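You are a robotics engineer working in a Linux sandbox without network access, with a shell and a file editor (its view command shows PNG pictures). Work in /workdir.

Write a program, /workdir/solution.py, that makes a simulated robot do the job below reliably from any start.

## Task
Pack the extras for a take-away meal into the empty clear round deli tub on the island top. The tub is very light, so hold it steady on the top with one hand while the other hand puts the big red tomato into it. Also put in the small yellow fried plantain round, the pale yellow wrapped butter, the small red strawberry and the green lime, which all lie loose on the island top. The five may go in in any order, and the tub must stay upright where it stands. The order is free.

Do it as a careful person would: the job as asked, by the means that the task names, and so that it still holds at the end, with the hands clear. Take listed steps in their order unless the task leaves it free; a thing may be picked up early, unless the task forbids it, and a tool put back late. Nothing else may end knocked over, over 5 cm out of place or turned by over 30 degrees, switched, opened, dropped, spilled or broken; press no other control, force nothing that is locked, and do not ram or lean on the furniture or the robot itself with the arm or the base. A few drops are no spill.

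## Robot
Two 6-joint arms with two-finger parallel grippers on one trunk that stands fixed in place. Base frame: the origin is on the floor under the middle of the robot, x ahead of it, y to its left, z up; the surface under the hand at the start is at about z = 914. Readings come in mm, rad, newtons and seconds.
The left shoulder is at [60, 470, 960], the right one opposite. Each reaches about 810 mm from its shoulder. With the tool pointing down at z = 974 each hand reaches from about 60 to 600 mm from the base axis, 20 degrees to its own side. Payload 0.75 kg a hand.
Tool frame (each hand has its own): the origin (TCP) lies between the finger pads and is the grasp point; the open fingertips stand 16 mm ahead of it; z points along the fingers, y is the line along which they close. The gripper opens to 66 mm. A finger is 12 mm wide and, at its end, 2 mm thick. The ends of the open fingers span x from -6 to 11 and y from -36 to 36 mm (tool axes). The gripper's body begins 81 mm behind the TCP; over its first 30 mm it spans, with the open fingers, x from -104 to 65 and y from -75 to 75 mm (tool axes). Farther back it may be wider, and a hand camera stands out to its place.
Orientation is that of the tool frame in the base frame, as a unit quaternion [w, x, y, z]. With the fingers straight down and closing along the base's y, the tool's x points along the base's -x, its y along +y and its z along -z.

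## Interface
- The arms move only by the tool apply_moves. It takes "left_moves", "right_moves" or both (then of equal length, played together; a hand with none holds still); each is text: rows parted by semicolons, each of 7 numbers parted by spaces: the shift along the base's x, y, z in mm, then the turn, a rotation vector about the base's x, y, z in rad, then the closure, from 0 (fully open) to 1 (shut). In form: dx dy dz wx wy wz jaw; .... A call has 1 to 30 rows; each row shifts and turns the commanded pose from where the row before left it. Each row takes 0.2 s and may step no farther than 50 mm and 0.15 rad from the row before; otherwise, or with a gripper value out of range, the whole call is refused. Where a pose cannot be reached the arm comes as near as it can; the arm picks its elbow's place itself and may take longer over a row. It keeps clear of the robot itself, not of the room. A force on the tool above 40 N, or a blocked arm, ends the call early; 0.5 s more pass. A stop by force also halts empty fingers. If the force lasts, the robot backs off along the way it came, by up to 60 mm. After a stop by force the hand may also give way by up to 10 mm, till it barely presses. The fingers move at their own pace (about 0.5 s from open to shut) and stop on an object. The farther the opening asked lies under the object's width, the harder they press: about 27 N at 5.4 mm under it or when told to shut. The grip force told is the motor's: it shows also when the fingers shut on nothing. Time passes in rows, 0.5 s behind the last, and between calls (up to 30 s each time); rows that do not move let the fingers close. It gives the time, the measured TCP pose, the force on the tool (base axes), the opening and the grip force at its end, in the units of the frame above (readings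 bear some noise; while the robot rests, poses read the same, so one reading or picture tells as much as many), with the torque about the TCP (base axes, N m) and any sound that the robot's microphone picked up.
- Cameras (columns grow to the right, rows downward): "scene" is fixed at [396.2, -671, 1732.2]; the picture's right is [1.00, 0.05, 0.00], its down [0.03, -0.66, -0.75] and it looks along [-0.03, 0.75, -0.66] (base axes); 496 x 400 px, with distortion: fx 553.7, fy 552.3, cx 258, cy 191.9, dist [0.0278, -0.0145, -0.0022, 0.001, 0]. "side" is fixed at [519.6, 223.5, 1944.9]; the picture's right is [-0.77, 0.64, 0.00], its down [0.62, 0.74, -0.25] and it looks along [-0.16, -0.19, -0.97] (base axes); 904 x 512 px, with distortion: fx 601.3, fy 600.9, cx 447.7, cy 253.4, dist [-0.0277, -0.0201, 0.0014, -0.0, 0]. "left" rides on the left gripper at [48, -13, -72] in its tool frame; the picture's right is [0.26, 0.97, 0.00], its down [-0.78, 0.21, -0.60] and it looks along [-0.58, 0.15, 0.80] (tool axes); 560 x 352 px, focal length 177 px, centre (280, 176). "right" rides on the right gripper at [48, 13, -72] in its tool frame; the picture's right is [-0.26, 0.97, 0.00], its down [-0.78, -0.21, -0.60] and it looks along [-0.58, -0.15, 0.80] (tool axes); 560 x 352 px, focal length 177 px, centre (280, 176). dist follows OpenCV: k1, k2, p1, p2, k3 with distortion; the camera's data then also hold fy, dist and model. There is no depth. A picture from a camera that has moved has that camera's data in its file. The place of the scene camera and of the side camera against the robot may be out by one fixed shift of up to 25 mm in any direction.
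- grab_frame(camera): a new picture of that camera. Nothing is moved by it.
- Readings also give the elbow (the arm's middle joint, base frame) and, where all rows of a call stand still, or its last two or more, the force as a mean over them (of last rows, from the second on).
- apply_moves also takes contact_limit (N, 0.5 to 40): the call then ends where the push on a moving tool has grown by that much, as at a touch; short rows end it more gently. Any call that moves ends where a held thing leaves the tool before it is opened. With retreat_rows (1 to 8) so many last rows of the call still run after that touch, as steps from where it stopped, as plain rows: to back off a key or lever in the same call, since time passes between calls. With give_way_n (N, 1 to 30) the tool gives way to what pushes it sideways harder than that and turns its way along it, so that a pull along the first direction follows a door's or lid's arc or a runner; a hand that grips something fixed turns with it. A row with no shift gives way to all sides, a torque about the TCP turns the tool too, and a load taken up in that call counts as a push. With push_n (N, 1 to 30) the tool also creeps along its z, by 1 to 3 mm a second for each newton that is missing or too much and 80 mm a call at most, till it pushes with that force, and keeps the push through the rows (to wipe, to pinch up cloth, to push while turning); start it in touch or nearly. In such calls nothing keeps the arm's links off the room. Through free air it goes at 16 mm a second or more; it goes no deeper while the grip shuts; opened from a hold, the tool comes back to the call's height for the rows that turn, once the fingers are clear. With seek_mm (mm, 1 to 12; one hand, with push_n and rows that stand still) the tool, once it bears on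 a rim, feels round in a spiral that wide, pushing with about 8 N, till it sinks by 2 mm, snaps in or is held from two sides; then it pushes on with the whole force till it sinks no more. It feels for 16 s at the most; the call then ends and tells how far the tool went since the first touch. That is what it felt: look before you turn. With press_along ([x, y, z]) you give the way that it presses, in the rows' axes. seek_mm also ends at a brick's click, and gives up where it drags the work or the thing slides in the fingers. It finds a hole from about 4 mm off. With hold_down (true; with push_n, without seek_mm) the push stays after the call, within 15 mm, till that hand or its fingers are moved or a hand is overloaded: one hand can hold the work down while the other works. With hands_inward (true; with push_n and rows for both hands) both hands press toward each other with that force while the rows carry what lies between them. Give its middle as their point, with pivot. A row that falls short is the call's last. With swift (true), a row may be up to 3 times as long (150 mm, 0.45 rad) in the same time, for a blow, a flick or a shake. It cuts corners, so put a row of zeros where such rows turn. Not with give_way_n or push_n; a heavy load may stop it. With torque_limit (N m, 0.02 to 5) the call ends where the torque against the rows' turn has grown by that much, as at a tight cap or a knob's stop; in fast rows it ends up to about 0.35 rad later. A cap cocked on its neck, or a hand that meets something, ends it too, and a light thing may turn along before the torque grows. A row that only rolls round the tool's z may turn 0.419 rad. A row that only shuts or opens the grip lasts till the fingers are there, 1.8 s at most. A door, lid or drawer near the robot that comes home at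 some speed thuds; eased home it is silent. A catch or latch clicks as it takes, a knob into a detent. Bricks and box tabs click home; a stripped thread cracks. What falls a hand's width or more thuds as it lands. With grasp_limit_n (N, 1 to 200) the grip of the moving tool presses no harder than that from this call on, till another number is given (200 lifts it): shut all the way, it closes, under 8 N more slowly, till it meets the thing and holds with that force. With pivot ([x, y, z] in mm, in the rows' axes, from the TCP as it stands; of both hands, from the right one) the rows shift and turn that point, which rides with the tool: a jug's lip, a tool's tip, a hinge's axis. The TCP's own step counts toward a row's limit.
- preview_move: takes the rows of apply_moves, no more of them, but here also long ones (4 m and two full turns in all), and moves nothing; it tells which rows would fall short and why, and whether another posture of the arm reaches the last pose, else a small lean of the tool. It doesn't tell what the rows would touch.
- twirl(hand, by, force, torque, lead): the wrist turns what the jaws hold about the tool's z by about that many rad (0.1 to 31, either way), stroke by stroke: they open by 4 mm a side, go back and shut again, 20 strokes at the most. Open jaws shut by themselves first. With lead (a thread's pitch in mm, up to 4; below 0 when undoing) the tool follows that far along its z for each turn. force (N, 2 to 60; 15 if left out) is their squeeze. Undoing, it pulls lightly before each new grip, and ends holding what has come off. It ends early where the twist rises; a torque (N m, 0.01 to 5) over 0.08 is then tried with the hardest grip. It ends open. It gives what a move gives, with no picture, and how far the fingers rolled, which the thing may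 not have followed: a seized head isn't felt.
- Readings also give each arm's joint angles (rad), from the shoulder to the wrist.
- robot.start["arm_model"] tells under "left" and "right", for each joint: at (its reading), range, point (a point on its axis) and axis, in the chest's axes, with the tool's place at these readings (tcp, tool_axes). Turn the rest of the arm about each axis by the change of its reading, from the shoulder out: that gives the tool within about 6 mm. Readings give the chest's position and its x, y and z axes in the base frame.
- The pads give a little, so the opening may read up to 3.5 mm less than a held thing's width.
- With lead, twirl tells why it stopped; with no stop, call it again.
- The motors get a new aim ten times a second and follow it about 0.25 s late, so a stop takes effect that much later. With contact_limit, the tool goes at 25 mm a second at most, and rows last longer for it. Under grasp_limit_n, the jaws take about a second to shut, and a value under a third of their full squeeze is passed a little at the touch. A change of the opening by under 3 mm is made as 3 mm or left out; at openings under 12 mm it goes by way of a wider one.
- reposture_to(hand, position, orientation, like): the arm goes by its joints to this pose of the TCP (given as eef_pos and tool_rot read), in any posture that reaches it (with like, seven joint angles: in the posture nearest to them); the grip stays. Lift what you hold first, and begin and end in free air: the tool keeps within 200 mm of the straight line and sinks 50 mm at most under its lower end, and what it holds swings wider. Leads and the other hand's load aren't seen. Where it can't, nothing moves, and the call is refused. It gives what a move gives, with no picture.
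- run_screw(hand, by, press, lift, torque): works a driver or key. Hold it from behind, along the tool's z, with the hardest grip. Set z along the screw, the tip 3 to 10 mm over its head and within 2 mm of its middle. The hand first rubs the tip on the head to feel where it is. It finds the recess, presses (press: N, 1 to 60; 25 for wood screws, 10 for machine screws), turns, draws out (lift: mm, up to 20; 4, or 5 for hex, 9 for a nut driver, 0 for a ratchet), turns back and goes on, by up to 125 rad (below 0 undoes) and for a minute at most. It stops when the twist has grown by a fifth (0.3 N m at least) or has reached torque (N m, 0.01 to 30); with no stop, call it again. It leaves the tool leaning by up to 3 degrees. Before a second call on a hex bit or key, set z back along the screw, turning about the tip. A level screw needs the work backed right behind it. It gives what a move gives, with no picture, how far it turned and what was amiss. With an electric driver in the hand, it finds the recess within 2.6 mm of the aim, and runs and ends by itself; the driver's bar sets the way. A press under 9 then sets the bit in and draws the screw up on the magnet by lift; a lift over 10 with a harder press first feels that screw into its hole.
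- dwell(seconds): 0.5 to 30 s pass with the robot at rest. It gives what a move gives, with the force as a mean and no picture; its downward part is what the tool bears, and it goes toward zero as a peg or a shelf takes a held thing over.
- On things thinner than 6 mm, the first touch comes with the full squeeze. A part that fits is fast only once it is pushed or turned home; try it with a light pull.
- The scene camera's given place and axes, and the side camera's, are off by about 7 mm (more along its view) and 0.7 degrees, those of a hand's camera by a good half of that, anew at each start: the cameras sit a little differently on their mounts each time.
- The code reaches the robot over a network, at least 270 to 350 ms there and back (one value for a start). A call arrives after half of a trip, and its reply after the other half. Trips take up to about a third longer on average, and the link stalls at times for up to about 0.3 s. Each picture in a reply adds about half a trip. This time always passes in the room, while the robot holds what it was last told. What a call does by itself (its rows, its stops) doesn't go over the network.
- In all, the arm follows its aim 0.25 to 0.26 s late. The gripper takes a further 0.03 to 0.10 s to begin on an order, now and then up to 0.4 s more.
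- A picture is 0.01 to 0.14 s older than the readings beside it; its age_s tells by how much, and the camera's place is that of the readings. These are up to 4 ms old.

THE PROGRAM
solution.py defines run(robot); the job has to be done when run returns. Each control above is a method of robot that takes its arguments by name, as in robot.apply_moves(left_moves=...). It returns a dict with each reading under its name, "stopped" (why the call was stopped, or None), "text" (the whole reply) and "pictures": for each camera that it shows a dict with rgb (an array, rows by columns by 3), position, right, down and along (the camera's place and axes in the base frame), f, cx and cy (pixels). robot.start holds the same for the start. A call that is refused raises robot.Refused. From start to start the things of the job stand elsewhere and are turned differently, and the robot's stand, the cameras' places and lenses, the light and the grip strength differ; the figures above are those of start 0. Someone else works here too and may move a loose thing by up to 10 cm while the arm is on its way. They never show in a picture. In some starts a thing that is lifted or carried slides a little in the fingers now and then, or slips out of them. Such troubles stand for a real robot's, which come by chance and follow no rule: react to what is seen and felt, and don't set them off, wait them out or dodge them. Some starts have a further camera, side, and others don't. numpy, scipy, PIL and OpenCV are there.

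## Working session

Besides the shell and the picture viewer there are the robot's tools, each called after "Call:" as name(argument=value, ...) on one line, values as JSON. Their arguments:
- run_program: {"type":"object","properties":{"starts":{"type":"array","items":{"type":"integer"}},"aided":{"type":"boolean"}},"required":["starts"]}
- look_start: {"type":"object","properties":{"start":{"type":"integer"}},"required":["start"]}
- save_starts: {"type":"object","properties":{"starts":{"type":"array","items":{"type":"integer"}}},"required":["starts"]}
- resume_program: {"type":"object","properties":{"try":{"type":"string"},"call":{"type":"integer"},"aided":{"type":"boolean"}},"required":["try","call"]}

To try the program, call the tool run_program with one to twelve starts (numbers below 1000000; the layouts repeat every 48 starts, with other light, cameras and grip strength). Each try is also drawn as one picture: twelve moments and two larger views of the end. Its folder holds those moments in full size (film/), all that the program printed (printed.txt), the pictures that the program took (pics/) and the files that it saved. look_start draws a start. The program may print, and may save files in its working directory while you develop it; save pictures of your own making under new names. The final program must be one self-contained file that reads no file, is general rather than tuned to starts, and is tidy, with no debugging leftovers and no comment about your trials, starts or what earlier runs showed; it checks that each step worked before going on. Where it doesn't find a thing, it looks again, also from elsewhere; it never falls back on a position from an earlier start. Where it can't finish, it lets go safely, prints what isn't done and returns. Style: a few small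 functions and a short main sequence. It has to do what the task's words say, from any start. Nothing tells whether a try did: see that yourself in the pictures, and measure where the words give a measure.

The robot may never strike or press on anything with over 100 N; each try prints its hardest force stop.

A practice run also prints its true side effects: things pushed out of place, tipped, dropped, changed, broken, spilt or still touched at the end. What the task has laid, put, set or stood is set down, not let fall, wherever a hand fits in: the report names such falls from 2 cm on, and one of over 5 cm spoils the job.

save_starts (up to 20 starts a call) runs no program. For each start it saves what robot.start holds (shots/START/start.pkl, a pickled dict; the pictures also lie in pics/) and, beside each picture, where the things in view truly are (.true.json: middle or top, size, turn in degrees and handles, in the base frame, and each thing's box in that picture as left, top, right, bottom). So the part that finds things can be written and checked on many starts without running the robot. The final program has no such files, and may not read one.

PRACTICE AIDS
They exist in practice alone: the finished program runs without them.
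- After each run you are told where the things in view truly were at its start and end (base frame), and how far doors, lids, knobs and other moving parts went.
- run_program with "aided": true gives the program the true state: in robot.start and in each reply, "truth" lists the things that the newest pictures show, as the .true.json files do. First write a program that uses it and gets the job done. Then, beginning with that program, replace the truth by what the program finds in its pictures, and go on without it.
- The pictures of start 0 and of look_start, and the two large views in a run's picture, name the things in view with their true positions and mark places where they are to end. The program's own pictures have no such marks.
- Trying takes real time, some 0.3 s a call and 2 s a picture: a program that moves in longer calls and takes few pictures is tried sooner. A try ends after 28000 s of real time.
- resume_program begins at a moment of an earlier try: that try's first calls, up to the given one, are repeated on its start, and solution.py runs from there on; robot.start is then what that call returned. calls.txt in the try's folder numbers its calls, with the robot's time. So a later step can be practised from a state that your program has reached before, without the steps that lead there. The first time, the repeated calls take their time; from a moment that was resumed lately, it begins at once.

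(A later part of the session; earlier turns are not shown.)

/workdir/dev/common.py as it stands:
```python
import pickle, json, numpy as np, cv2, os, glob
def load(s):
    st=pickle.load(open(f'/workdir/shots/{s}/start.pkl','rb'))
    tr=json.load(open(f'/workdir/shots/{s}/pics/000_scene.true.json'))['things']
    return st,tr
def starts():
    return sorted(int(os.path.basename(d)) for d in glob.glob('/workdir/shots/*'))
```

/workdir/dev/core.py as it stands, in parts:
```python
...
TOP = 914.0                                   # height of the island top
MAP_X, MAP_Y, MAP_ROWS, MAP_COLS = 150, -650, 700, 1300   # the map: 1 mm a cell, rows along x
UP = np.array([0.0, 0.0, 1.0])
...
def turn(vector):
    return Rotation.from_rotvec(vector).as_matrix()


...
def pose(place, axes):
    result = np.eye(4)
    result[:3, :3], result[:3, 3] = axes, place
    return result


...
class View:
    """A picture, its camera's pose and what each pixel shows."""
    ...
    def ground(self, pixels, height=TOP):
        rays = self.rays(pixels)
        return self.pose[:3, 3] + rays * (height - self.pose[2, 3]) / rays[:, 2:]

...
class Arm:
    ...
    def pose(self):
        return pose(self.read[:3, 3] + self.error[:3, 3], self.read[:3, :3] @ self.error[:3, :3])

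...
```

View /tmp/m.png

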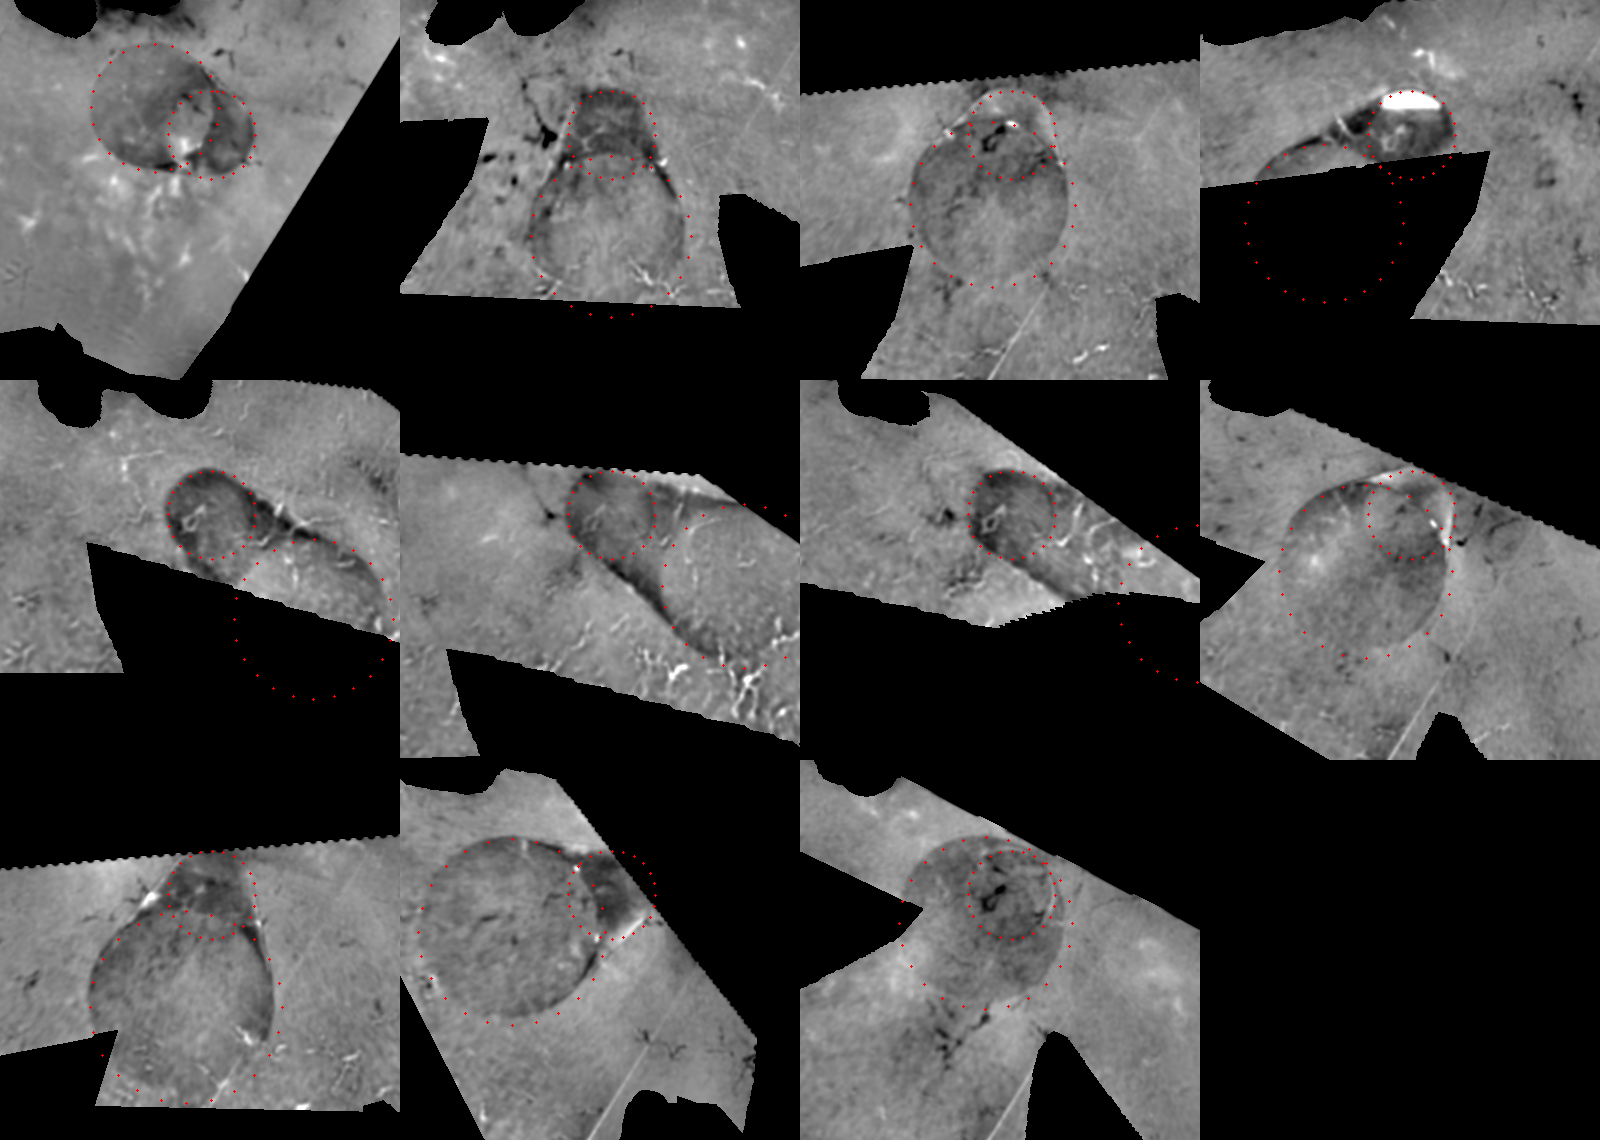

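View /tmp/n.png

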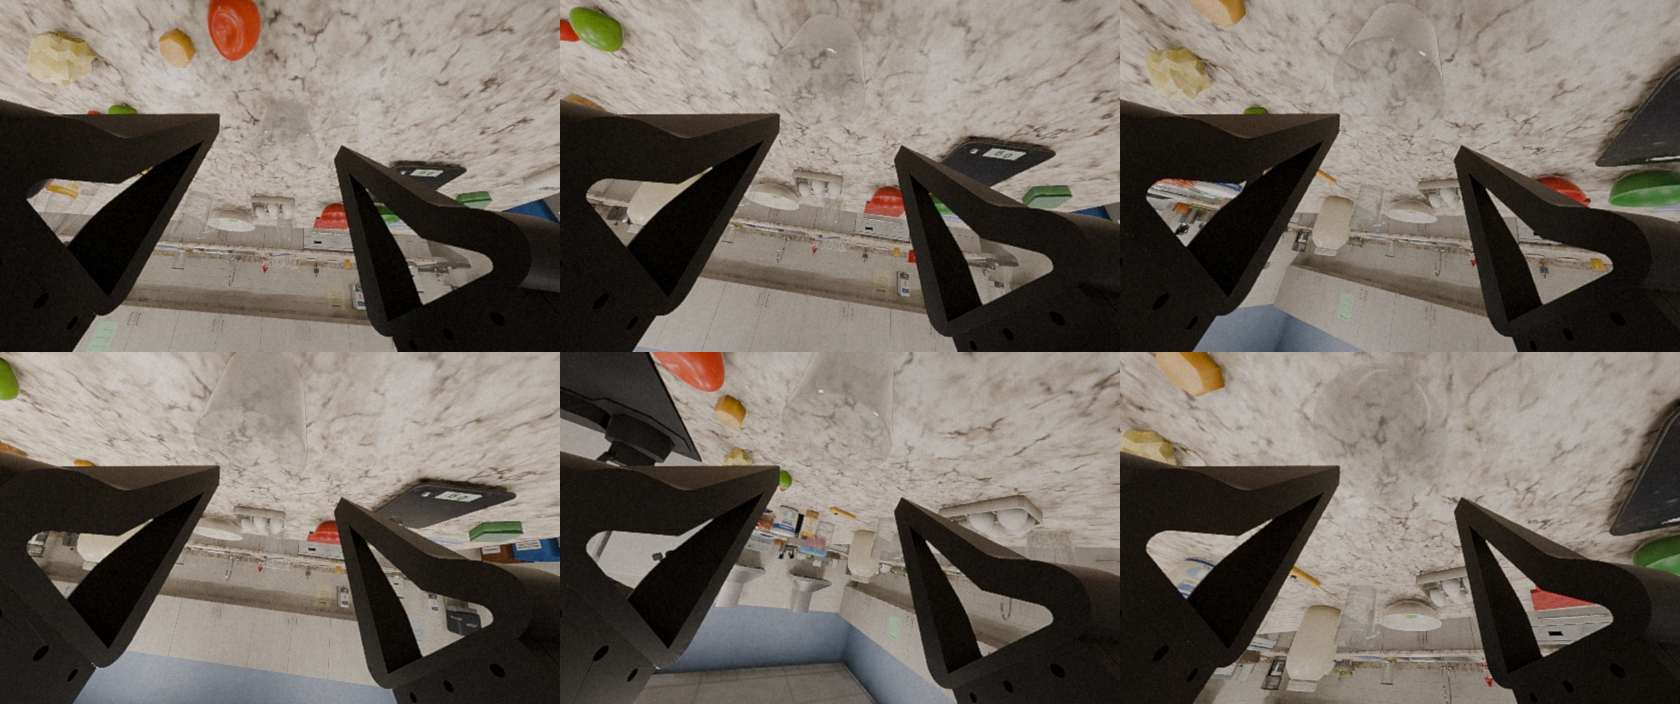

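```bash
cd /workdir/dev; python3 - <<'E'
from common import *
st,tr=load(0)
for s in ('left','right'):
    m=st['arm_model'][s]
    for k in m: print(s,k,m[k])
print({k:v for k,v in st.items() if k not in('pictures','arm_model','text')})
for s in range(48):
    st,tr=load(s)
    T={t['name']:t for t in tr}
    print(s,' '.join('%s(%d,%d)'%(n[:3] if ' ' not in n else n.split()[-1][:4],*T[n]['centre'][:2]) for n in ('empty deli tub','tomato','fried plantain round','wrapped butter','hulled strawberry','lime') if n in T), st['left_eef_pos'],st['right_eef_pos'])
E
```

```text
left at [0.85469, 0.01047, 0.0, 1.15035, -0.00035, 1.99212, 0.85277]
left range [[-3.05433, 3.05433], [-1.81514, 1.22173], [0.0, 0.0], [0.03491, 3.10669], [-3.05433, 3.05433], [-1.8326, 2.19911], [-3.05433, 3.05433]]
left point [[60.0, 470.0, -48.0], [60.0, 470.0, 0.0], [60.0, 470.0, 0.0], [101.2, 422.7, 299.4], [221.6, 284.4, 379.1], [281.8, 215.2, 418.9], [281.0, 216.1, 314.2]]
left axis [[0.0, 0.0, -1.0], [0.7543, 0.6565, 0.0], [0.0, 0.0, 0.0], [0.7543, 0.6565, 0.0], [-0.6021, 0.6918, -0.3986], [0.7542, 0.6566, 0.0004], [0.0072, -0.0088, 0.9999]]
left slides [False, False, False, False, False, False, False]
left tcp [280.4, 216.9, 219.2]
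left tool_axes [[-1.0, 0.0009, 0.0064], [0.001, 1.0, 0.0088], [-0.0064, 0.0088, -0.9999]]
right at [0.00035, -0.33632, 0.0, 1.58336, -0.00122, 1.90101, 0.00244]
right range [[-3.05433, 3.05433], [-1.81514, 1.22173], [0.0, 0.0], [0.03491, 3.10669], [-3.05433, 3.05433], [-1.8326, 2.19911], [-3.05433, 3.05433]]
right point [[60.0, -470.0, -48.1], [60.0, -470.0, 0.0], [60.0, -470.0, 0.0], [17.2, -470.0, 302.8], [206.8, -470.0, 366.5], [301.6, -469.9, 398.3], [300.9, -470.1, 293.6]]
right axis [[0.0, 0.0, 1.0], [-0.0003, 1.0, 0.0], [0.0, 0.0, 0.0], [-0.0003, 1.0, 0.0], [0.948, 0.0003, 0.3183], [0.0001, 1.0, -0.0012], [-0.0063, -0.0012, -1.0]]
right slides [False, False, False, False, False, False, False]
right tcp [300.4, -470.2, 198.6]
right tool_axes [[-1.0, 0.0033, 0.0055], [0.0033, 1.0, -0.0013], [-0.0055, -0.0012, -1.0]]
{'stopped': None, 'time_s': 0.0, 'left_eef_pos': [280.4, 216.9, 1179.3], 'left_tool_rot': [-0.004, 0.001, 1.0, 0.004], 'left_contact_force': [0.2, 0.6, 1.2], 'left_torque': [-0.01, 0.06, -0.01], 'left_gripper_width': 66.0, 'left_grasp_force': 0.1, 'left_joint angles': [0.855, 0.01, 0.0, 1.15, 0.0, 1.991, 0.853], 'left_elbow': [100.9, 423.0, 1259.0], 'right_eef_pos': [300.4, -470.3, 1158.5], 'right_tool_rot': [-0.003, 0.002, 1.0, -0.001], 'right_contact_force': [0.2, -0.8, 0.0], 'right_torque': [-0.01, -0.03, 0.0], 'right_gripper_width': 66.0, 'right_grasp_force': 0.0, 'right_joint angles': [0.0, -0.337, 0.0, 1.583, -0.002, 1.901, 0.002], 'right_elbow': [17.0, -469.9, 1263.2], 'chest position': [-0.2, 0.1, 960.0], 'chest axes': [[1.0, 0.0, 0.0], [0.0, 1.0, 0.0], [0.0, 0.0, 1.0]]}
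0 tub(529,170) tom(384,342) roun(392,190) butt(456,34) stra(407,-147) lim(509,-140) [280.4, 216.9, 1179.3] [300.4, -470.3, 1158.5]
1 tub(472,-65) tom(315,51) roun(282,-89) butt(397,-216) stra(535,-286) lim(351,-339) [300.3, 469.9, 1175.0] [281.2, -215.4, 1179.5]
2 tub(444,72) tom(374,337) roun(292,125) butt(343,-70) stra(544,-149) lim(465,-211) [302.6, 185.5, 1178.8] [266.3, -116.4, 1178.5]
3 tub(510,131) tom(342,245) roun(368,31) butt(501,-34) stra(567,-121) lim(427,-341) [260.9, 128.5, 1179.0] [269.0, -108.8, 1179.1]
4 tub(454,56) tom(309,83) roun(339,-72) butt(297,-230) stra(474,-418) lim(418,-252) [300.7, 469.3, 1176.8] [278.6, -218.8, 1179.9]
5 tub(491,82) tom(348,14) roun(466,-61) butt(436,-146) stra(603,-221) lim(325,-381) [300.7, 470.0, 1176.8] [294.0, -198.1, 1179.6]
6 tub(518,3) tom(501,150) roun(329,-104) butt(412,-161) stra(508,-173) lim(344,-273) [300.0, 470.7, 1176.3] [302.6, -184.6, 1179.2]
7 tub(529,-35) tom(375,58) roun(322,-114) butt(403,-176) stra(667,-239) lim(432,-375) [300.6, 470.1, 1174.7] [275.8, -221.9, 1180.0]
8 tub(518,38) tom(425,186) roun(399,-55) butt(474,-172) stra(640,-236) lim(392,-313) [300.6, 469.8, 1173.7] [304.1, -181.6, 1179.2]
9 tub(515,90) tom(416,319) roun(355,54) butt(335,-175) stra(623,-32) lim(524,-332) [300.6, 470.0, 1176.6] [258.0, -133.0, 1179.0]
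10 tub(479,118) tom(327,327) roun(288,36) butt(322,-115) stra(454,8) lim(345,-291) [304.3, 181.8, 1179.4] [300.5, -469.9, 1158.6]
11 tub(494,-28) tom(448,167) roun(324,81) butt(279,-122) stra(524,-223) lim(337,-275) [300.4, 469.6, 1176.9] [257.3, -134.4, 1179.0]
12 tub(492,109) tom(358,154) roun(314,-69) butt(449,-36) stra(585,-139) lim(356,-257) [300.5, 469.5, 1174.3] [267.5, -113.2, 1178.9]
13 tub(501,-42) tom(512,158) roun(372,8) butt(347,-218) stra(606,-181) lim(499,-376) [300.5, 469.8, 1158.4] [279.6, -218.3, 1202.9]
14 tub(488,81) tom(393,323) roun(333,160) butt(316,-148) stra(570,-25) lim(306,-277) [269.5, 107.0, 1179.1] [300.5, -470.5, 1158.7]
15 tub(465,122) tom(316,62) roun(342,-20) butt(353,-181) stra(467,-252) lim(455,-182) [272.0, 101.6, 1178.5] [288.5, -205.7, 1179.3]
16 tub(489,71) tom(404,216) roun(282,-33) butt(429,-108) stra(613,-276) lim(285,-288) [300.7, 469.5, 1176.6] [295.6, -195.8, 1179.5]
17 tub(465,191) tom(323,314) roun(295,71) butt(439,-51) stra(583,67) lim(444,-187) [284.3, 211.5, 1179.1] [300.5, -470.0, 1158.1]
18 tub(472,101) tom(328,22) roun(336,-81) butt(405,-182) stra(586,-226) lim(290,-334) [300.4, 470.4, 1177.8] [292.0, -200.5, 1180.1]
19 tub(454,124) tom(405,409) roun(266,242) butt(302,-50) stra(498,-164) lim(399,-195) [281.0, 215.2, 1180.1] [300.6, -470.5, 1158.6]
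20 tub(584,32) tom(387,107) roun(526,-81) butt(426,-318) stra(701,-197) lim(479,-208) [300.7, 470.0, 1173.2] [259.0, -130.6, 1178.9]
21 tub(462,190) tom(350,106) roun(357,20) butt(450,-15) stra(591,-25) lim(363,-141) [307.1, 177.3, 1179.0] [300.8, -470.0, 1158.8]
22 tub(423,148) tom(353,374) roun(309,190) butt(293,-10) stra(543,-128) lim(440,-245) [302.8, 184.6, 1179.3] [300.3, -470.1, 1158.6]
23 tub(487,-7) tom(459,215) roun(315,-108) butt(413,-169) stra(581,-134) lim(380,-355) [301.0, 470.0, 1175.0] [303.6, -182.8, 1179.3]
24 tub(468,-20) tom(401,212) roun(286,48) butt(345,-88) stra(460,-241) lim(305,-203) [269.0, 109.7, 1179.0] [262.1, -124.0, 1178.7]
25 tub(495,97) tom(347,146) roun(386,-4) butt(373,-199) stra(627,-273) lim(463,-303) [300.6, 469.9, 1174.9] [259.5, -130.6, 1178.7]
26 tub(484,-16) tom(442,211) roun(342,-12) butt(305,-177) stra(497,-214) lim(344,-284) [300.9, 470.4, 1175.7] [280.2, -217.0, 1179.8]
27 tub(586,263) tom(397,259) roun(512,77) butt(489,-8) stra(629,-195) lim(397,-201) [306.3, 178.9, 1179.8] [300.7, -469.9, 1157.8]
28 tub(530,64) tom(514,213) roun(351,84) butt(376,-174) stra(510,-164) lim(445,-280) [300.7, 470.1, 1174.9] [256.5, -136.0, 1179.3]
29 tub(523,30) tom(480,206) roun(384,-49) butt(333,-187) stra(497,-68) lim(425,-181) [300.5, 469.9, 1174.6] [302.6, -184.0, 1179.4]
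30 tub(481,17) tom(420,214) roun(365,67) butt(320,-110) stra(591,-36) lim(501,-327) [300.6, 469.9, 1173.3] [270.3, -105.2, 1179.0]
31 tub(516,111) tom(458,323) roun(478,-52) butt(375,-50) stra(587,-139) lim(415,-320) [300.3, 470.1, 1158.0] [299.9, -469.7, 1158.2]
32 tub(522,27) tom(469,200) roun(330,11) butt(346,-103) stra(572,-168) lim(483,-118) [267.5, 113.4, 1179.1] [268.8, -109.2, 1178.7]
33 tub(533,22) tom(325,141) roun(399,-15) butt(332,-92) stra(484,-141) lim(355,-262) [300.2, 469.5, 1176.7] [308.3, -176.2, 1178.8]
34 tub(536,6) tom(328,71) roun(416,30) butt(415,-168) stra(635,-259) lim(407,-372) [300.5, 469.9, 1178.3] [305.4, -181.2, 1179.6]
35 tub(464,-59) tom(302,196) roun(320,13) butt(440,-180) stra(622,-241) lim(395,-325) [300.7, 469.6, 1175.2] [286.6, -208.1, 1179.6]
36 tub(539,98) tom(423,235) roun(345,21) butt(424,-139) stra(651,-232) lim(396,-349) [300.9, 470.4, 1176.9] [268.7, -110.8, 1179.0]
37 tub(486,67) tom(518,251) roun(322,135) butt(329,-83) stra(520,-90) lim(490,-239) [261.1, 127.2, 1178.7] [300.5, -470.1, 1158.2]
38 tub(395,-19) tom(392,127) roun(400,-190) butt(304,-272) stra(558,-278) lim(417,-305) [300.6, 470.0, 1177.0] [305.1, -286.2, 1180.6]
39 tub(450,68) tom(420,216) roun(367,-95) butt(510,-145) stra(377,-167) lim(500,-329) [300.7, 469.5, 1175.1] [304.5, -181.6, 1179.5]
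40 tub(459,-14) tom(338,211) roun(318,43) butt(315,-56) stra(533,-179) lim(456,-198) [272.7, 102.6, 1179.0] [304.1, -182.6, 1179.1]
41 tub(487,146) tom(437,306) roun(326,33) butt(465,-64) stra(416,37) lim(366,-160) [292.8, 199.1, 1179.5] [300.4, -469.8, 1158.6]
42 tub(453,144) tom(339,317) roun(321,193) butt(279,-31) stra(488,2) lim(347,-193) [290.1, 204.5, 1201.0] [300.5, -469.9, 1158.3]
43 tub(489,109) tom(380,129) roun(300,67) butt(384,-1) stra(552,-99) lim(426,-297) [256.0, 137.5, 1179.2] [265.9, -117.0, 1178.9]
44 tub(487,109) tom(355,314) roun(330,86) butt(428,-54) stra(544,-252) lim(489,-306) [266.7, 114.8, 1179.0] [255.7, -136.5, 1179.6]
45 tub(509,108) tom(361,246) roun(408,-33) butt(491,-23) stra(427,-111) lim(362,-308) [263.3, 122.2, 1179.3] [266.9, -113.9, 1178.7]
46 tub(484,74) tom(272,240) roun(328,39) butt(288,-80) stra(536,-174) lim(304,-233) [261.2, 128.1, 1179.7] [261.5, -126.0, 1179.2]
47 tub(462,39) tom(404,199) roun(278,30) butt(426,-125) stra(496,-87) lim(442,-291) [300.7, 469.5, 1176.6] [267.9, -111.7, 1179.0]
```

```bash
cd /workdir; cat runs/007_start15/calls.txt | head -20; ls runs/007_start15; sed -n 1,200p dev/vis.py | head -120
```

```text
1 2.1 s apply_moves
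2 2.4 s grab_frame
3 4.7 s apply_moves
4 5.0 s grab_frame
5 7.9 s apply_moves
6 8.2 s grab_frame
7 10.8 s apply_moves
8 11.1 s grab_frame
9 13.6 s apply_moves
10 13.9 s grab_frame
11 16.9 s apply_moves
12 17.2 s grab_frame
13 21.6 s apply_moves
14 21.9 s grab_frame
15 25.1 s apply_moves
16 25.4 s grab_frame
17 29.6 s apply_moves
18 29.9 s grab_frame
19 33.5 s apply_moves
20 33.8 s grab_frame
calls.txt
film
film.png
log.pkl
pics
printed.txt
solution.py
import numpy as np, cv2
from scipy.spatial.transform import Rotation as Rot
from scipy.optimize import least_squares
TOP=914.0
X0,Y0,NX,NY=150,-650,750,1300   # map: rows are x, columns are y
GRID=np.array([[0,1,X0],[1,0,Y0],[0,0,1.]])
def turn(v): return Rot.from_rotvec(v).as_matrix()
class View:
    def __init__(s,pic):
        s.K=np.array([[pic['f'],0,pic['cx']],[0,pic.get('fy',pic['f']),pic['cy']],[0,0,1.]])
        s.K[:2,2]-=0.5
        s.rgb=np.ascontiguousarray(pic['rgb'])
        if 'dist' in pic: s.rgb=cv2.undistort(s.rgb,s.K,np.asarray(pic['dist'],float))
        s.R=Rot.from_matrix(np.c_[pic['right'],pic['down'],pic['along']]).as_matrix()
        s.p=np.array(pic['position'],float)
        s.R0,s.p0=s.R.copy(),s.p.copy()
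        lab=cv2.cvtColor(cv2.GaussianBlur(s.rgb,(0,0),1.0),cv2.COLOR_RGB2LAB).astype(np.float32)
        bright=lab[...,0]>np.percentile(lab[...,0],60)
        white=np.median(lab[bright],0)
        s.lab=lab; s.white=white
        chroma=np.hypot(lab[...,1]-white[1],lab[...,2]-white[2])
        dark=cv2.morphologyEx((lab[...,0]<0.5*white[0]).astype(np.uint8),cv2.MORPH_OPEN,np.ones((5,5),np.uint8))
        col=cv2.morphologyEx((chroma>14).astype(np.uint8),cv2.MORPH_OPEN,np.ones((3,3),np.uint8))
        s.bare=1-cv2.dilate(dark|col,np.ones((7,7),np.uint8))
        s.grey=np.log(s.rgb.astype(np.float32).mean(2)+8)
    def pix(s,P):
        c=(np.asarray(P)-s.p)@s.R@s.K.T
        return c[...,:2]/np.maximum(c[...,2:],1e-6)
    def rays(s,uv):
        d=np.c_[uv,np.ones(len(uv))]@np.linalg.inv(s.K).T@s.R.T
        return d/np.linalg.norm(d,axis=1)[:,None]
    def ground(s,uv,z=TOP):
        d=s.rays(uv); return s.p+d*((z-s.p[2])/d[:,2:])
    def flat(s,step=1):
        gx,gy=np.meshgrid(X0+np.arange(0,NX,step,dtype=np.float32),Y0+np.arange(0,NY,step,dtype=np.float32),indexing='ij')
        H=s.K@s.R.T@np.array([[1,0,-s.p[0]],[0,1,-s.p[1]],[0,0,TOP-s.p[2]]])@GRID@np.diag([step,step,1])
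        size=(NY//step,NX//step)
        g=cv2.warpPerspective(s.grey,H,size,flags=cv2.INTER_LINEAR|cv2.WARP_INVERSE_MAP)
        m=cv2.warpPerspective(s.bare,H,size,flags=cv2.INTER_NEAREST|cv2.WARP_INVERSE_MAP)
        depth=(gx-s.p[0])*s.R[0,2]+(gy-s.p[1])*s.R[1,2]+(TOP-s.p[2])*s.R[2,2]
        rng=np.sqrt((gx-s.p[0])**2+(gy-s.p[1])**2+(TOP-s.p[2])**2)
        grain=np.maximum(depth,1)**2/s.K[0,0]/(s.p[2]-TOP)   # mm per pixel, roughly, along the view
        m=m*(depth>10)*(grain<4.5)*(rng<3.2*(s.p[2]-TOP))
        return g,m.astype(np.float32),grain.astype(np.float32)
def blur(g,m,sg): return cv2.GaussianBlur(g*m,(0,0),sg)/(cv2.GaussianBlur(m,(0,0),sg)+1e-4)
def veins(g,m,fine=1.2,coarse=6): return (blur(g,m,fine)-blur(g,m,coarse))*m
def match(a,ma,b,mb,half,reach,stride):
    out=[]
    cover=cv2.blur(ma,(2*half+1,)*2); coverb=cv2.blur(mb,(2*half+1,)*2)
    e=half+reach
    bp=cv2.copyMakeBorder(b,reach,reach,reach,reach,cv2.BORDER_CONSTANT)
    for i in range(half,a.shape[0]-half,stride):
        for j in range(half,a.shape[1]-half,stride):
            if cover[i,j]<0.8 or coverb[i,j]<0.3: continue
            c=cv2.matchTemplate(bp[i-half:i+half+2*reach+1,j-half:j+half+2*reach+1],a[i-half:i+half+1,j-half:j+half+1],cv2.TM_CCORR_NORMED)
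            _,best,_,(u,v)=cv2.minMaxLoc(c)
            if best<0.55 or not(0<u<2*reach and 0<v<2*reach): continue
            du=(c[v,u+1]-c[v,u-1])/(2*(2*best-c[v,u+1]-c[v,u-1])+1e-9); dv=(c[v+1,u]-c[v-1,u])/(2*(2*best-c[v+1,u]-c[v-1,u])+1e-9)
            out.append((i,j,i+v+dv-reach,j+u+du-reach,best))
    return np.array(out).reshape(-1,5)
def world(ij,step=1): return np.c_[X0+ij[:,0]*step,Y0+ij[:,1]*step,np.full(len(ij),TOP)]
def register(v,ref,mref,verbose=False):
    for step,half,reach,stride,tol in ((2,12,45,10,5.),(1,18,10,16,1.5),(1,16,4,14,1.)):
        g,m,_=v.flat(step)
        a=veins(g,m,max(1.2/step,0.9),6/step)
        b,mb=(ref,mref) if step==1 else (cv2.GaussianBlur(ref,(0,0),1.2)[::step,::step].copy(),mref[::step,::step].copy())
        M=match(a,m,b,mb,half,reach,stride)
        if len(M)<8: return None
        A,B=world(M[:,:2],step),world(M[:,2:4],step)
        H,inl=cv2.findHomography(A[:,:2],B[:,:2],cv2.RANSAC,tol)
        if H is None: return None
        inl=inl.ravel()>0
        uv,B=v.pix(A[inl]),B[inl]
        R,p=v.R.copy(),v.p.copy()
        def res(x):
            v.R,v.p=turn(x[:3])@R,p+x[3:]
            return np.r_[(v.ground(uv)-B)[:,:2].ravel(),x[:3]*5,x[3:]/50]
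        sol=least_squares(res,np.zeros(6),loss='soft_l1',f_scale=0.5,x_scale=[.01]*3+[1]*3); r=res(sol.x)
        if verbose: print('  ',step,len(M),inl.sum(),'rms %.2f'%np.sqrt(np.mean(r**2)),'ncc %.2f'%M[inl,4].mean())
    return uv,B
```

```bash
cd /workdir/dev; python3 - <<'E'
import cv2,numpy as np
ims=[cv2.imread(f'/workdir/runs/007_start15/pics/{n}.png') for n in ('028_left','040_right','043_right','045_right','048_right','050_right','053_right','055_right','058_right')]
cv2.imwrite('/tmp/n.png',np.vstack([np.hstack(ims[i:i+3]) for i in (0,3,6)]))
E
python3 -c "
import pickle
log,truth,g,w=pickle.load(open('/workdir/runs/007_start15/log.pkl','rb'))
for t in truth[:6]: print(t)"
```

```text
{'name': 'empty deli tub', 'centre': [465.0, 122.0, 953.0], 'size': [112.0, 112.0, 78.0], 'yaw': -33.0, 'tilt': 0, 'foot_top_z': [914.0, 992.0]}
{'name': 'tomato', 'centre': [316.0, 62.0, 938.0], 'size': [60.0, 58.0, 51.0], 'yaw': 0.0, 'tilt': 7, 'foot_top_z': [908.0, 968.0]}
{'name': 'fried plantain round', 'centre': [342.0, -20.0, 928.0], 'size': [38.0, 38.0, 28.0], 'yaw': -102.0, 'tilt': 0, 'foot_top_z': [914.0, 942.0]}
{'name': 'wrapped butter', 'centre': [353.0, -181.0, 945.0], 'size': [75.0, 50.0, 62.0], 'yaw': -57.0, 'tilt': 0, 'foot_top_z': [914.0, 976.0]}
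{'name': 'hulled strawberry', 'centre': [467.0, -252.0, 927.0], 'size': [27.0, 27.0, 27.0], 'yaw': 166.0, 'tilt': 0, 'foot_top_z': [914.0, 941.0]}
{'name': 'lime', 'centre': [455.0, -182.0, 933.0], 'size': [45.0, 53.0, 45.0], 'yaw': -174.0, 'tilt': 40, 'foot_top_z': [895.0, 971.0]}
```

View /tmp/n.png

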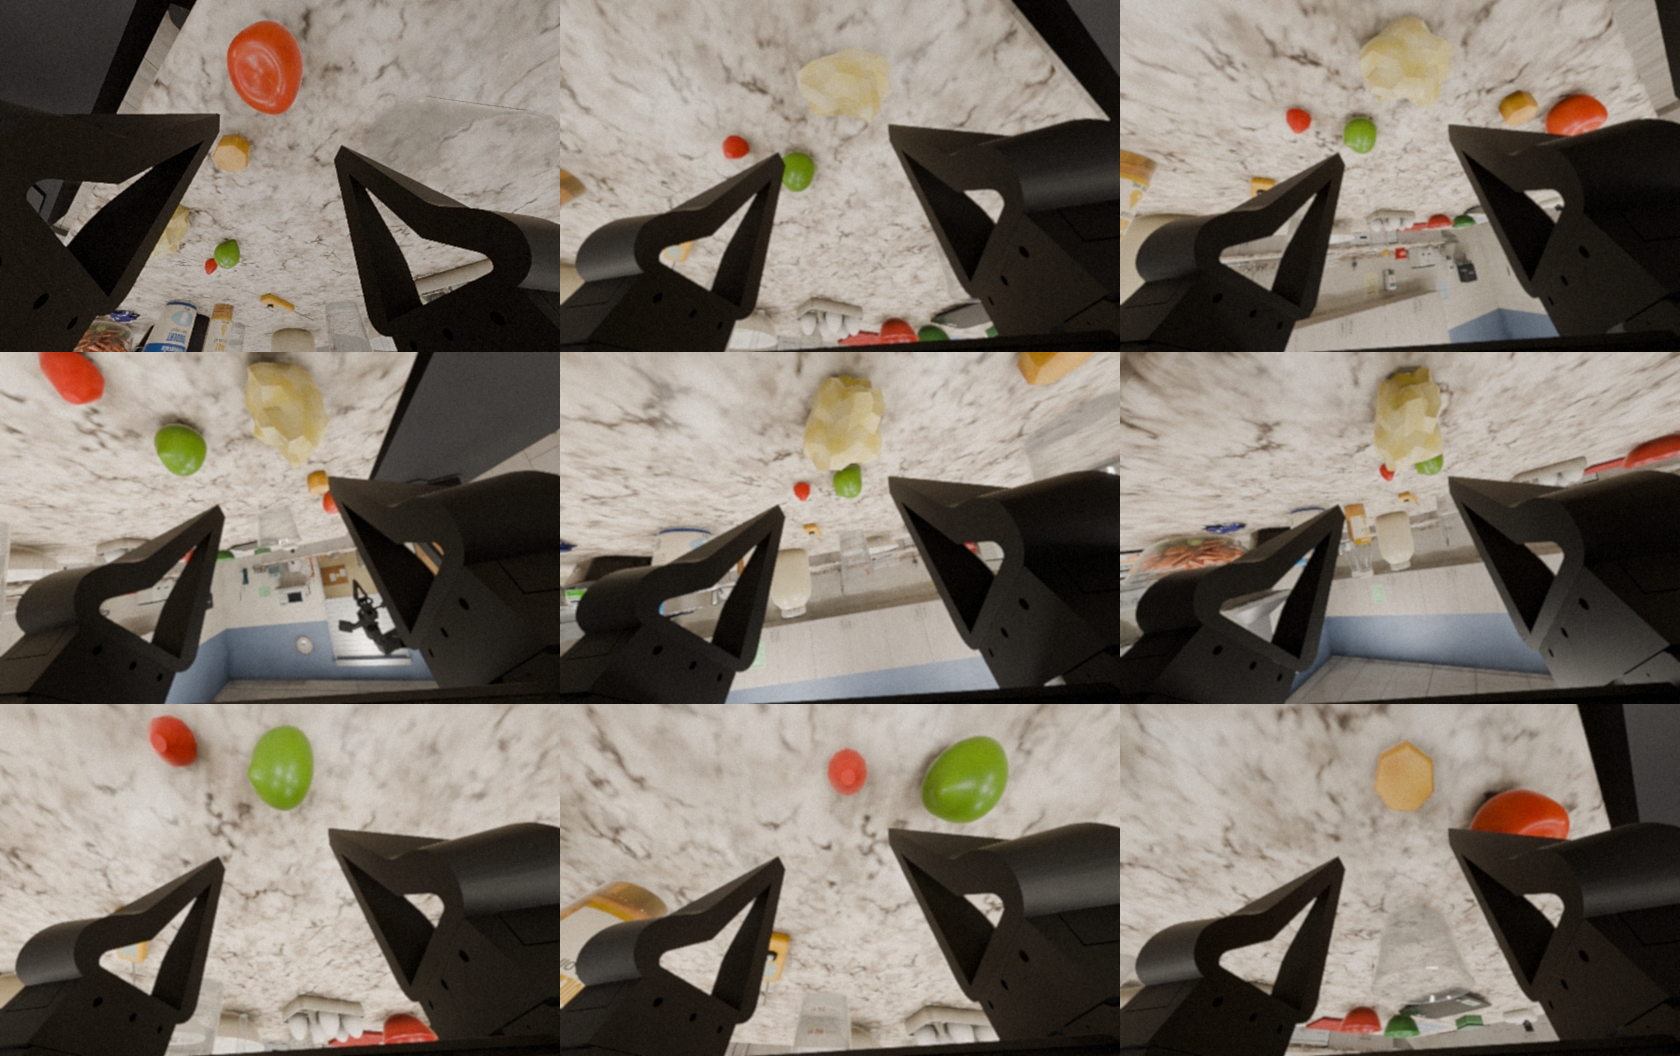

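```bash
cd /workdir/dev; cat > find.py <<'E'


# ---------------------------------------------------------------- finding things

def circle(count):
    angles = 2 * np.pi * np.arange(count) / count
    return np.c_[np.cos(angles), np.sin(angles)]


class Food:
    """One of the five, as an ellipsoid of known size and colour."""

    def __init__(self, name, half, hues, chroma):
        self.name, self.half, self.hues, self.chroma = name, np.array(half), hues, chroma
        self.frame = None

    def mask(self, view):
        own = (view.hue > self.hues[0]) & (view.hue < self.hues[1]) & (view.chroma > self.chroma)
        return cv2.morphologyEx(np.uint8(own), cv2.MORPH_OPEN, np.ones((3, 3)))

    def offness(self, frame, view, rays):
        """How far rays pass from the middle; 1 is on the outline."""
        rays = rays @ frame[:3, :3] / self.half
        eye = (view.pose[:3, 3] - frame[:3, 3]) @ frame[:3, :3] / self.half
        along = np.minimum(rays @ eye, 0)
        return np.sqrt(np.maximum(eye @ eye - along ** 2 / (rays ** 2).sum(-1), 0))

    def agreement(self, frame, views):
        """Near 1 where the views show its colour inside this outline and none around it."""
        total = weight = 0.0
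        for view in views:
            pixels = np.argwhere(view.dark[::3, ::3] == 0) * 3
            off, own = self.offness(frame, view, view.rays(pixels[:, ::-1])), self.mask(view)[tuple(pixels.T)]
            inside, around = own[off < 0.75], own[(off > 1.25) & (off < 1.6)]
            if len(inside) > 1 and len(around) > 1:
                total, weight = total + inside.mean() - around.mean(), weight + 1
        return total / max(weight, 0.6 * len(views))

    def spot(self, views):
        """The likeliest place on the top, with its agreement."""
        best = (0.0, None)
        for view in views:
            _, _, stats, middles = cv2.connectedComponentsWithStats(self.mask(view))
            for area, middle in zip(stats[1:, 4], middles[1:]):
                place = view.ground(middle[None], TOP + self.half[2])[0]
                sight = place - view.pose[:3, 3]
                depth = sight @ view.pose[:3, 2]
                if depth > 0 and MAP_X < place[0] < MAP_X + MAP_ROWS and abs(place[1]) < -MAP_Y:
                    radius = np.sqrt(area / np.pi * depth ** 3 / np.linalg.norm(sight)) / view.lens[0, 0]
                    if 0.7 < radius / self.half.mean() < 1.35:
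                        frame = pose(place, np.eye(3))
                        best = max(best, (self.agreement(frame, views), frame), key=lambda entry: entry[0])
        return best

    def outline(self, frame, view):
        """Rays along the edge of its patch of colour, and which of them have bare stone beside them."""
        _, labels = cv2.connectedComponents(self.mask(view))
        pixels = np.argwhere(labels)
        votes = labels[tuple(pixels[self.offness(frame, view, view.rays(pixels[:, ::-1])) < 1].T)]
        if len(votes) < 12:
            return np.zeros((0, 3)), np.zeros(0, bool)
        patch = np.uint8(labels == np.bincount(votes).argmax())
        edge = cv2.findContours(patch, cv2.RETR_EXTERNAL, cv2.CHAIN_APPROX_NONE)[0][0][::2, 0]
        hiding = (view.dark > 0) | (view.chroma > 13) & (cv2.dilate(patch, np.ones((7, 7))) == 0)
        hiding = cv2.dilate(np.uint8(hiding), np.ones((9, 9)), borderValue=1)
        return view.rays(edge), hiding[edge[:, 1], edge[:, 0]] == 0

    def fit(self, frame, views, doubt):
        """Shift and turn the ellipsoid, by about the doubt in mm and rad, onto its outlines."""
        outlines = [(view, *self.outline(frame, view)) for view in views]

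        def moved(change):
            return pose(frame[:3, 3] + change[:3], turn(change[3:]) @ frame[:3, :3])

        def misfit(change):
            parts = [change / doubt / 4]
            for view, rays, free in outlines:
                miss = (self.offness(moved(change), view, rays) - 1) * self.half.mean()
                parts.append(np.where(free, miss, np.maximum(miss, 0)) / np.sqrt(len(miss) + 40))
            return np.concatenate(parts)

        fits = [least_squares(misfit, np.r_[np.zeros(5), yaw * doubt[5] / 3], loss="soft_l1", f_scale=0.15, x_scale=[9, 9, 9, 1, 1, 1])
                for yaw in (-0.8, 0.8)]
        return moved(min(fits, key=lambda fit: fit.cost).x)


def menu():
    return [Food("strawberry", (13.5, 13.5, 13.5), (10, 60), 20), Food("tomato", (30, 29, 25.5), (10, 60), 20),
            Food("butter", (25, 37.5, 31), (88, 113), 7), Food("lime", (22.5, 25, 21), (113, 145), 18),
            Food("plantain", (21, 21, 15.5), (60, 93), 12)]
E
cat > t10.py <<'E'
exec(open('core.py').read()+open('find.py').read())
import pickle,time
np.set_printoptions(precision=1,suppress=True,linewidth=200)
log,truth,grey,weight=pickle.load(open('/workdir/runs/007_start15/log.pkl','rb'))
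def mk(l):
    K,P=l[2],l[3]
    return View(dict(rgb=l[1],f=K[0,0],fy=K[1,1],cx=K[0,2]+.5,cy=K[1,2]+.5,position=P[:3,3],right=P[:3,0],down=P[:3,1],along=P[:3,2]))
V=[(l[0],mk(l)) for l in log if l[0]!='fingers']
S=[v for t,v in V if t=='survey']
for f in menu():
    tr=[t for t in truth if f.name in t['name']][0]
    t0=time.time(); sc,fr=f.spot(S); t1=time.time()
    fr2=f.fit(fr,S,np.array([30,30,1,.1,.1,3]))
    def yaw(fr): return (np.degrees(np.arctan2(fr[1,1],fr[0,1]))-tr['yaw']+90)%180-90
    print(f.name,'%.2f'%sc,fr[:3,3]-tr['centre'],fr2[:3,3]-tr['centre'],'%.0f %.2f'%(yaw(fr2),f.agreement(fr2,S)),'%.1f %.1f'%(t1-t0,time.time()-t1))
    for t,v in V:
        if f.name in t:
            for vs in([v],[v,S[0]]):
                fr3=f.fit(fr2,vs,np.array([30,30,1,.1,.1,3])); fr4=f.fit(fr2,vs,np.array([30,30,30,1,1,3]))
                print('    ',len(vs),fr3[:3,3]-tr['centre'],'%.0f'%yaw(fr3),fr4[:3,3]-tr['centre'],'%.2f'%f.agreement(fr3,vs))
E
python3 t10.py
```

```text
strawberry 0.94 [-4.7  1.5  0.5] [-2.   0.3 -2.5] -76 0.94 0.1 0.1
     1 [-1.1 -0.1 -9.8] -76 [ -0.5   0.3 -18. ] 1.00
     2 [-1.7 -0.5 -3.3] -76 [-1.7 -0.6 -4. ] 1.00
tomato 0.95 [-2.6 -2.   1.5] [-2.9 -4.1  0. ] 53 0.95 0.0 0.1
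     1 [-3.2 -3.6 -0.2] 19 [-3.1 -3.5  1. ] 1.00
     2 [-3.3 -3.6 -0.2] 20 [-3.2 -3.5 -0. ] 1.00
butter 0.86 [-7.2  1.9  0. ] [ -1.2  -1.1 -10.2] -9 0.93 0.0 0.1
     1 [ -1.1   0.7 -10.5] -7 [ -1.7   1.1 -11.3] 0.98
     2 [ -0.5   0.5 -10.1] -7 [-0.4  0.7 -9.9] 0.98
     1 [ -2.1   0.3 -10.3] -15 [-2.4 -3.4 -7.6] 0.99
     2 [ -1.2  -0.4 -10.4] -10 [ -1.2  -0.4 -10.4] 0.98
     1 [-1.  -2.  -7.3] -7 [-0.4 -8.  -3.8] 0.99
     2 [-0.7 -0.8 -9.5] -4 [ -0.2  -1.4 -10.4] 0.99
     1 [-2.6  0.  -4.2] -14 [-15.8  -2.4   8.8] 1.00
     2 [ 1.   1.5 -6.1] -18 [ 0.9  1.5 -5.8] 0.98
     1 [-6.4 -0.7 -3. ] 9 [-14.5   2.6   0.7] 0.99
     2 [-0.1 -1.  -9.1] -3 [ 0.6  1.1 -7.3] 0.97
lime 0.95 [-1.4 -1.8  2. ] [-0.6 -1.6  1. ] -21 0.94 0.0 0.1
     1 [ 0.7 -1.6 -5.5] 35 [ 1.1 -1.4 -9.3] 1.00
     2 [-0.5 -2.6 -2.2] 31 [-0.4 -2.4 -2.8] 1.00
plantain 0.99 [-0.  -0.2  1.5] [-1.8 -2.9 -0.1] 23 1.00 0.1 0.1
     1 [ 0.9  0.1 -8. ] 41 [  1.4   0.5 -12.2] 1.00
     2 [-0.6 -1.2  0. ] 80 [-0.7 -1.2  0.3] 1.00
```

```bash
cd /workdir/dev; cat > t11.py <<'E'
exec(open('t10.py').read().split('for f in menu')[0])
rows=[]
for f in menu():
    tr=[t for t in truth if f.name in t['name']][0]
    g=np.mgrid[-45:46,-45:46,-5:75].reshape(3,-1).T*1.0
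    P=g@turn(np.radians(tr['yaw'])*UP).T+[*tr['centre'][:2],TOP]
    out=np.zeros(len(P)); n=0
    for t,v in V:
        px=np.int32(np.round(v.pixels(P))); h,w=v.dark.shape
        ok=(px[:,0]>=0)&(px[:,0]<w)&(px[:,1]>=0)&(px[:,1]<h); px=np.clip(px,0,[w-1,h-1])
        if np.linalg.norm(v.pose[:3,3]-tr['centre'])>420: continue
        m=f.mask(v)|cv2.dilate(v.dark,np.ones((5,5)))|np.uint8(v.chroma>20)
        out+=ok&(m[px[:,1],px[:,0]]==0); n+=1
    occ=(out<=0).reshape(91,91,80)
    ims=[occ.sum(2),occ.sum(1).T[::-1],occ.sum(0).T[::-1]]
    ims=[cv2.resize(np.uint8(np.pad(np.where(i>0,80+2*i,0),((91-i.shape[0],0),(0,0)))),None,fx=4,fy=4,interpolation=0) for i in ims]
    for i in ims:
        i[(85-10*np.arange(9))*4]|=50; i[:,(5+10*np.arange(9))*4]|=50
    rows.append(np.vstack(ims)); print(f.name,n)
cv2.imwrite('/tmp/m.png',np.hstack(rows))
E
python3 t11.py
```

```text
strawberry 12
tomato 18
butter 16
lime 14
plantain 17
```

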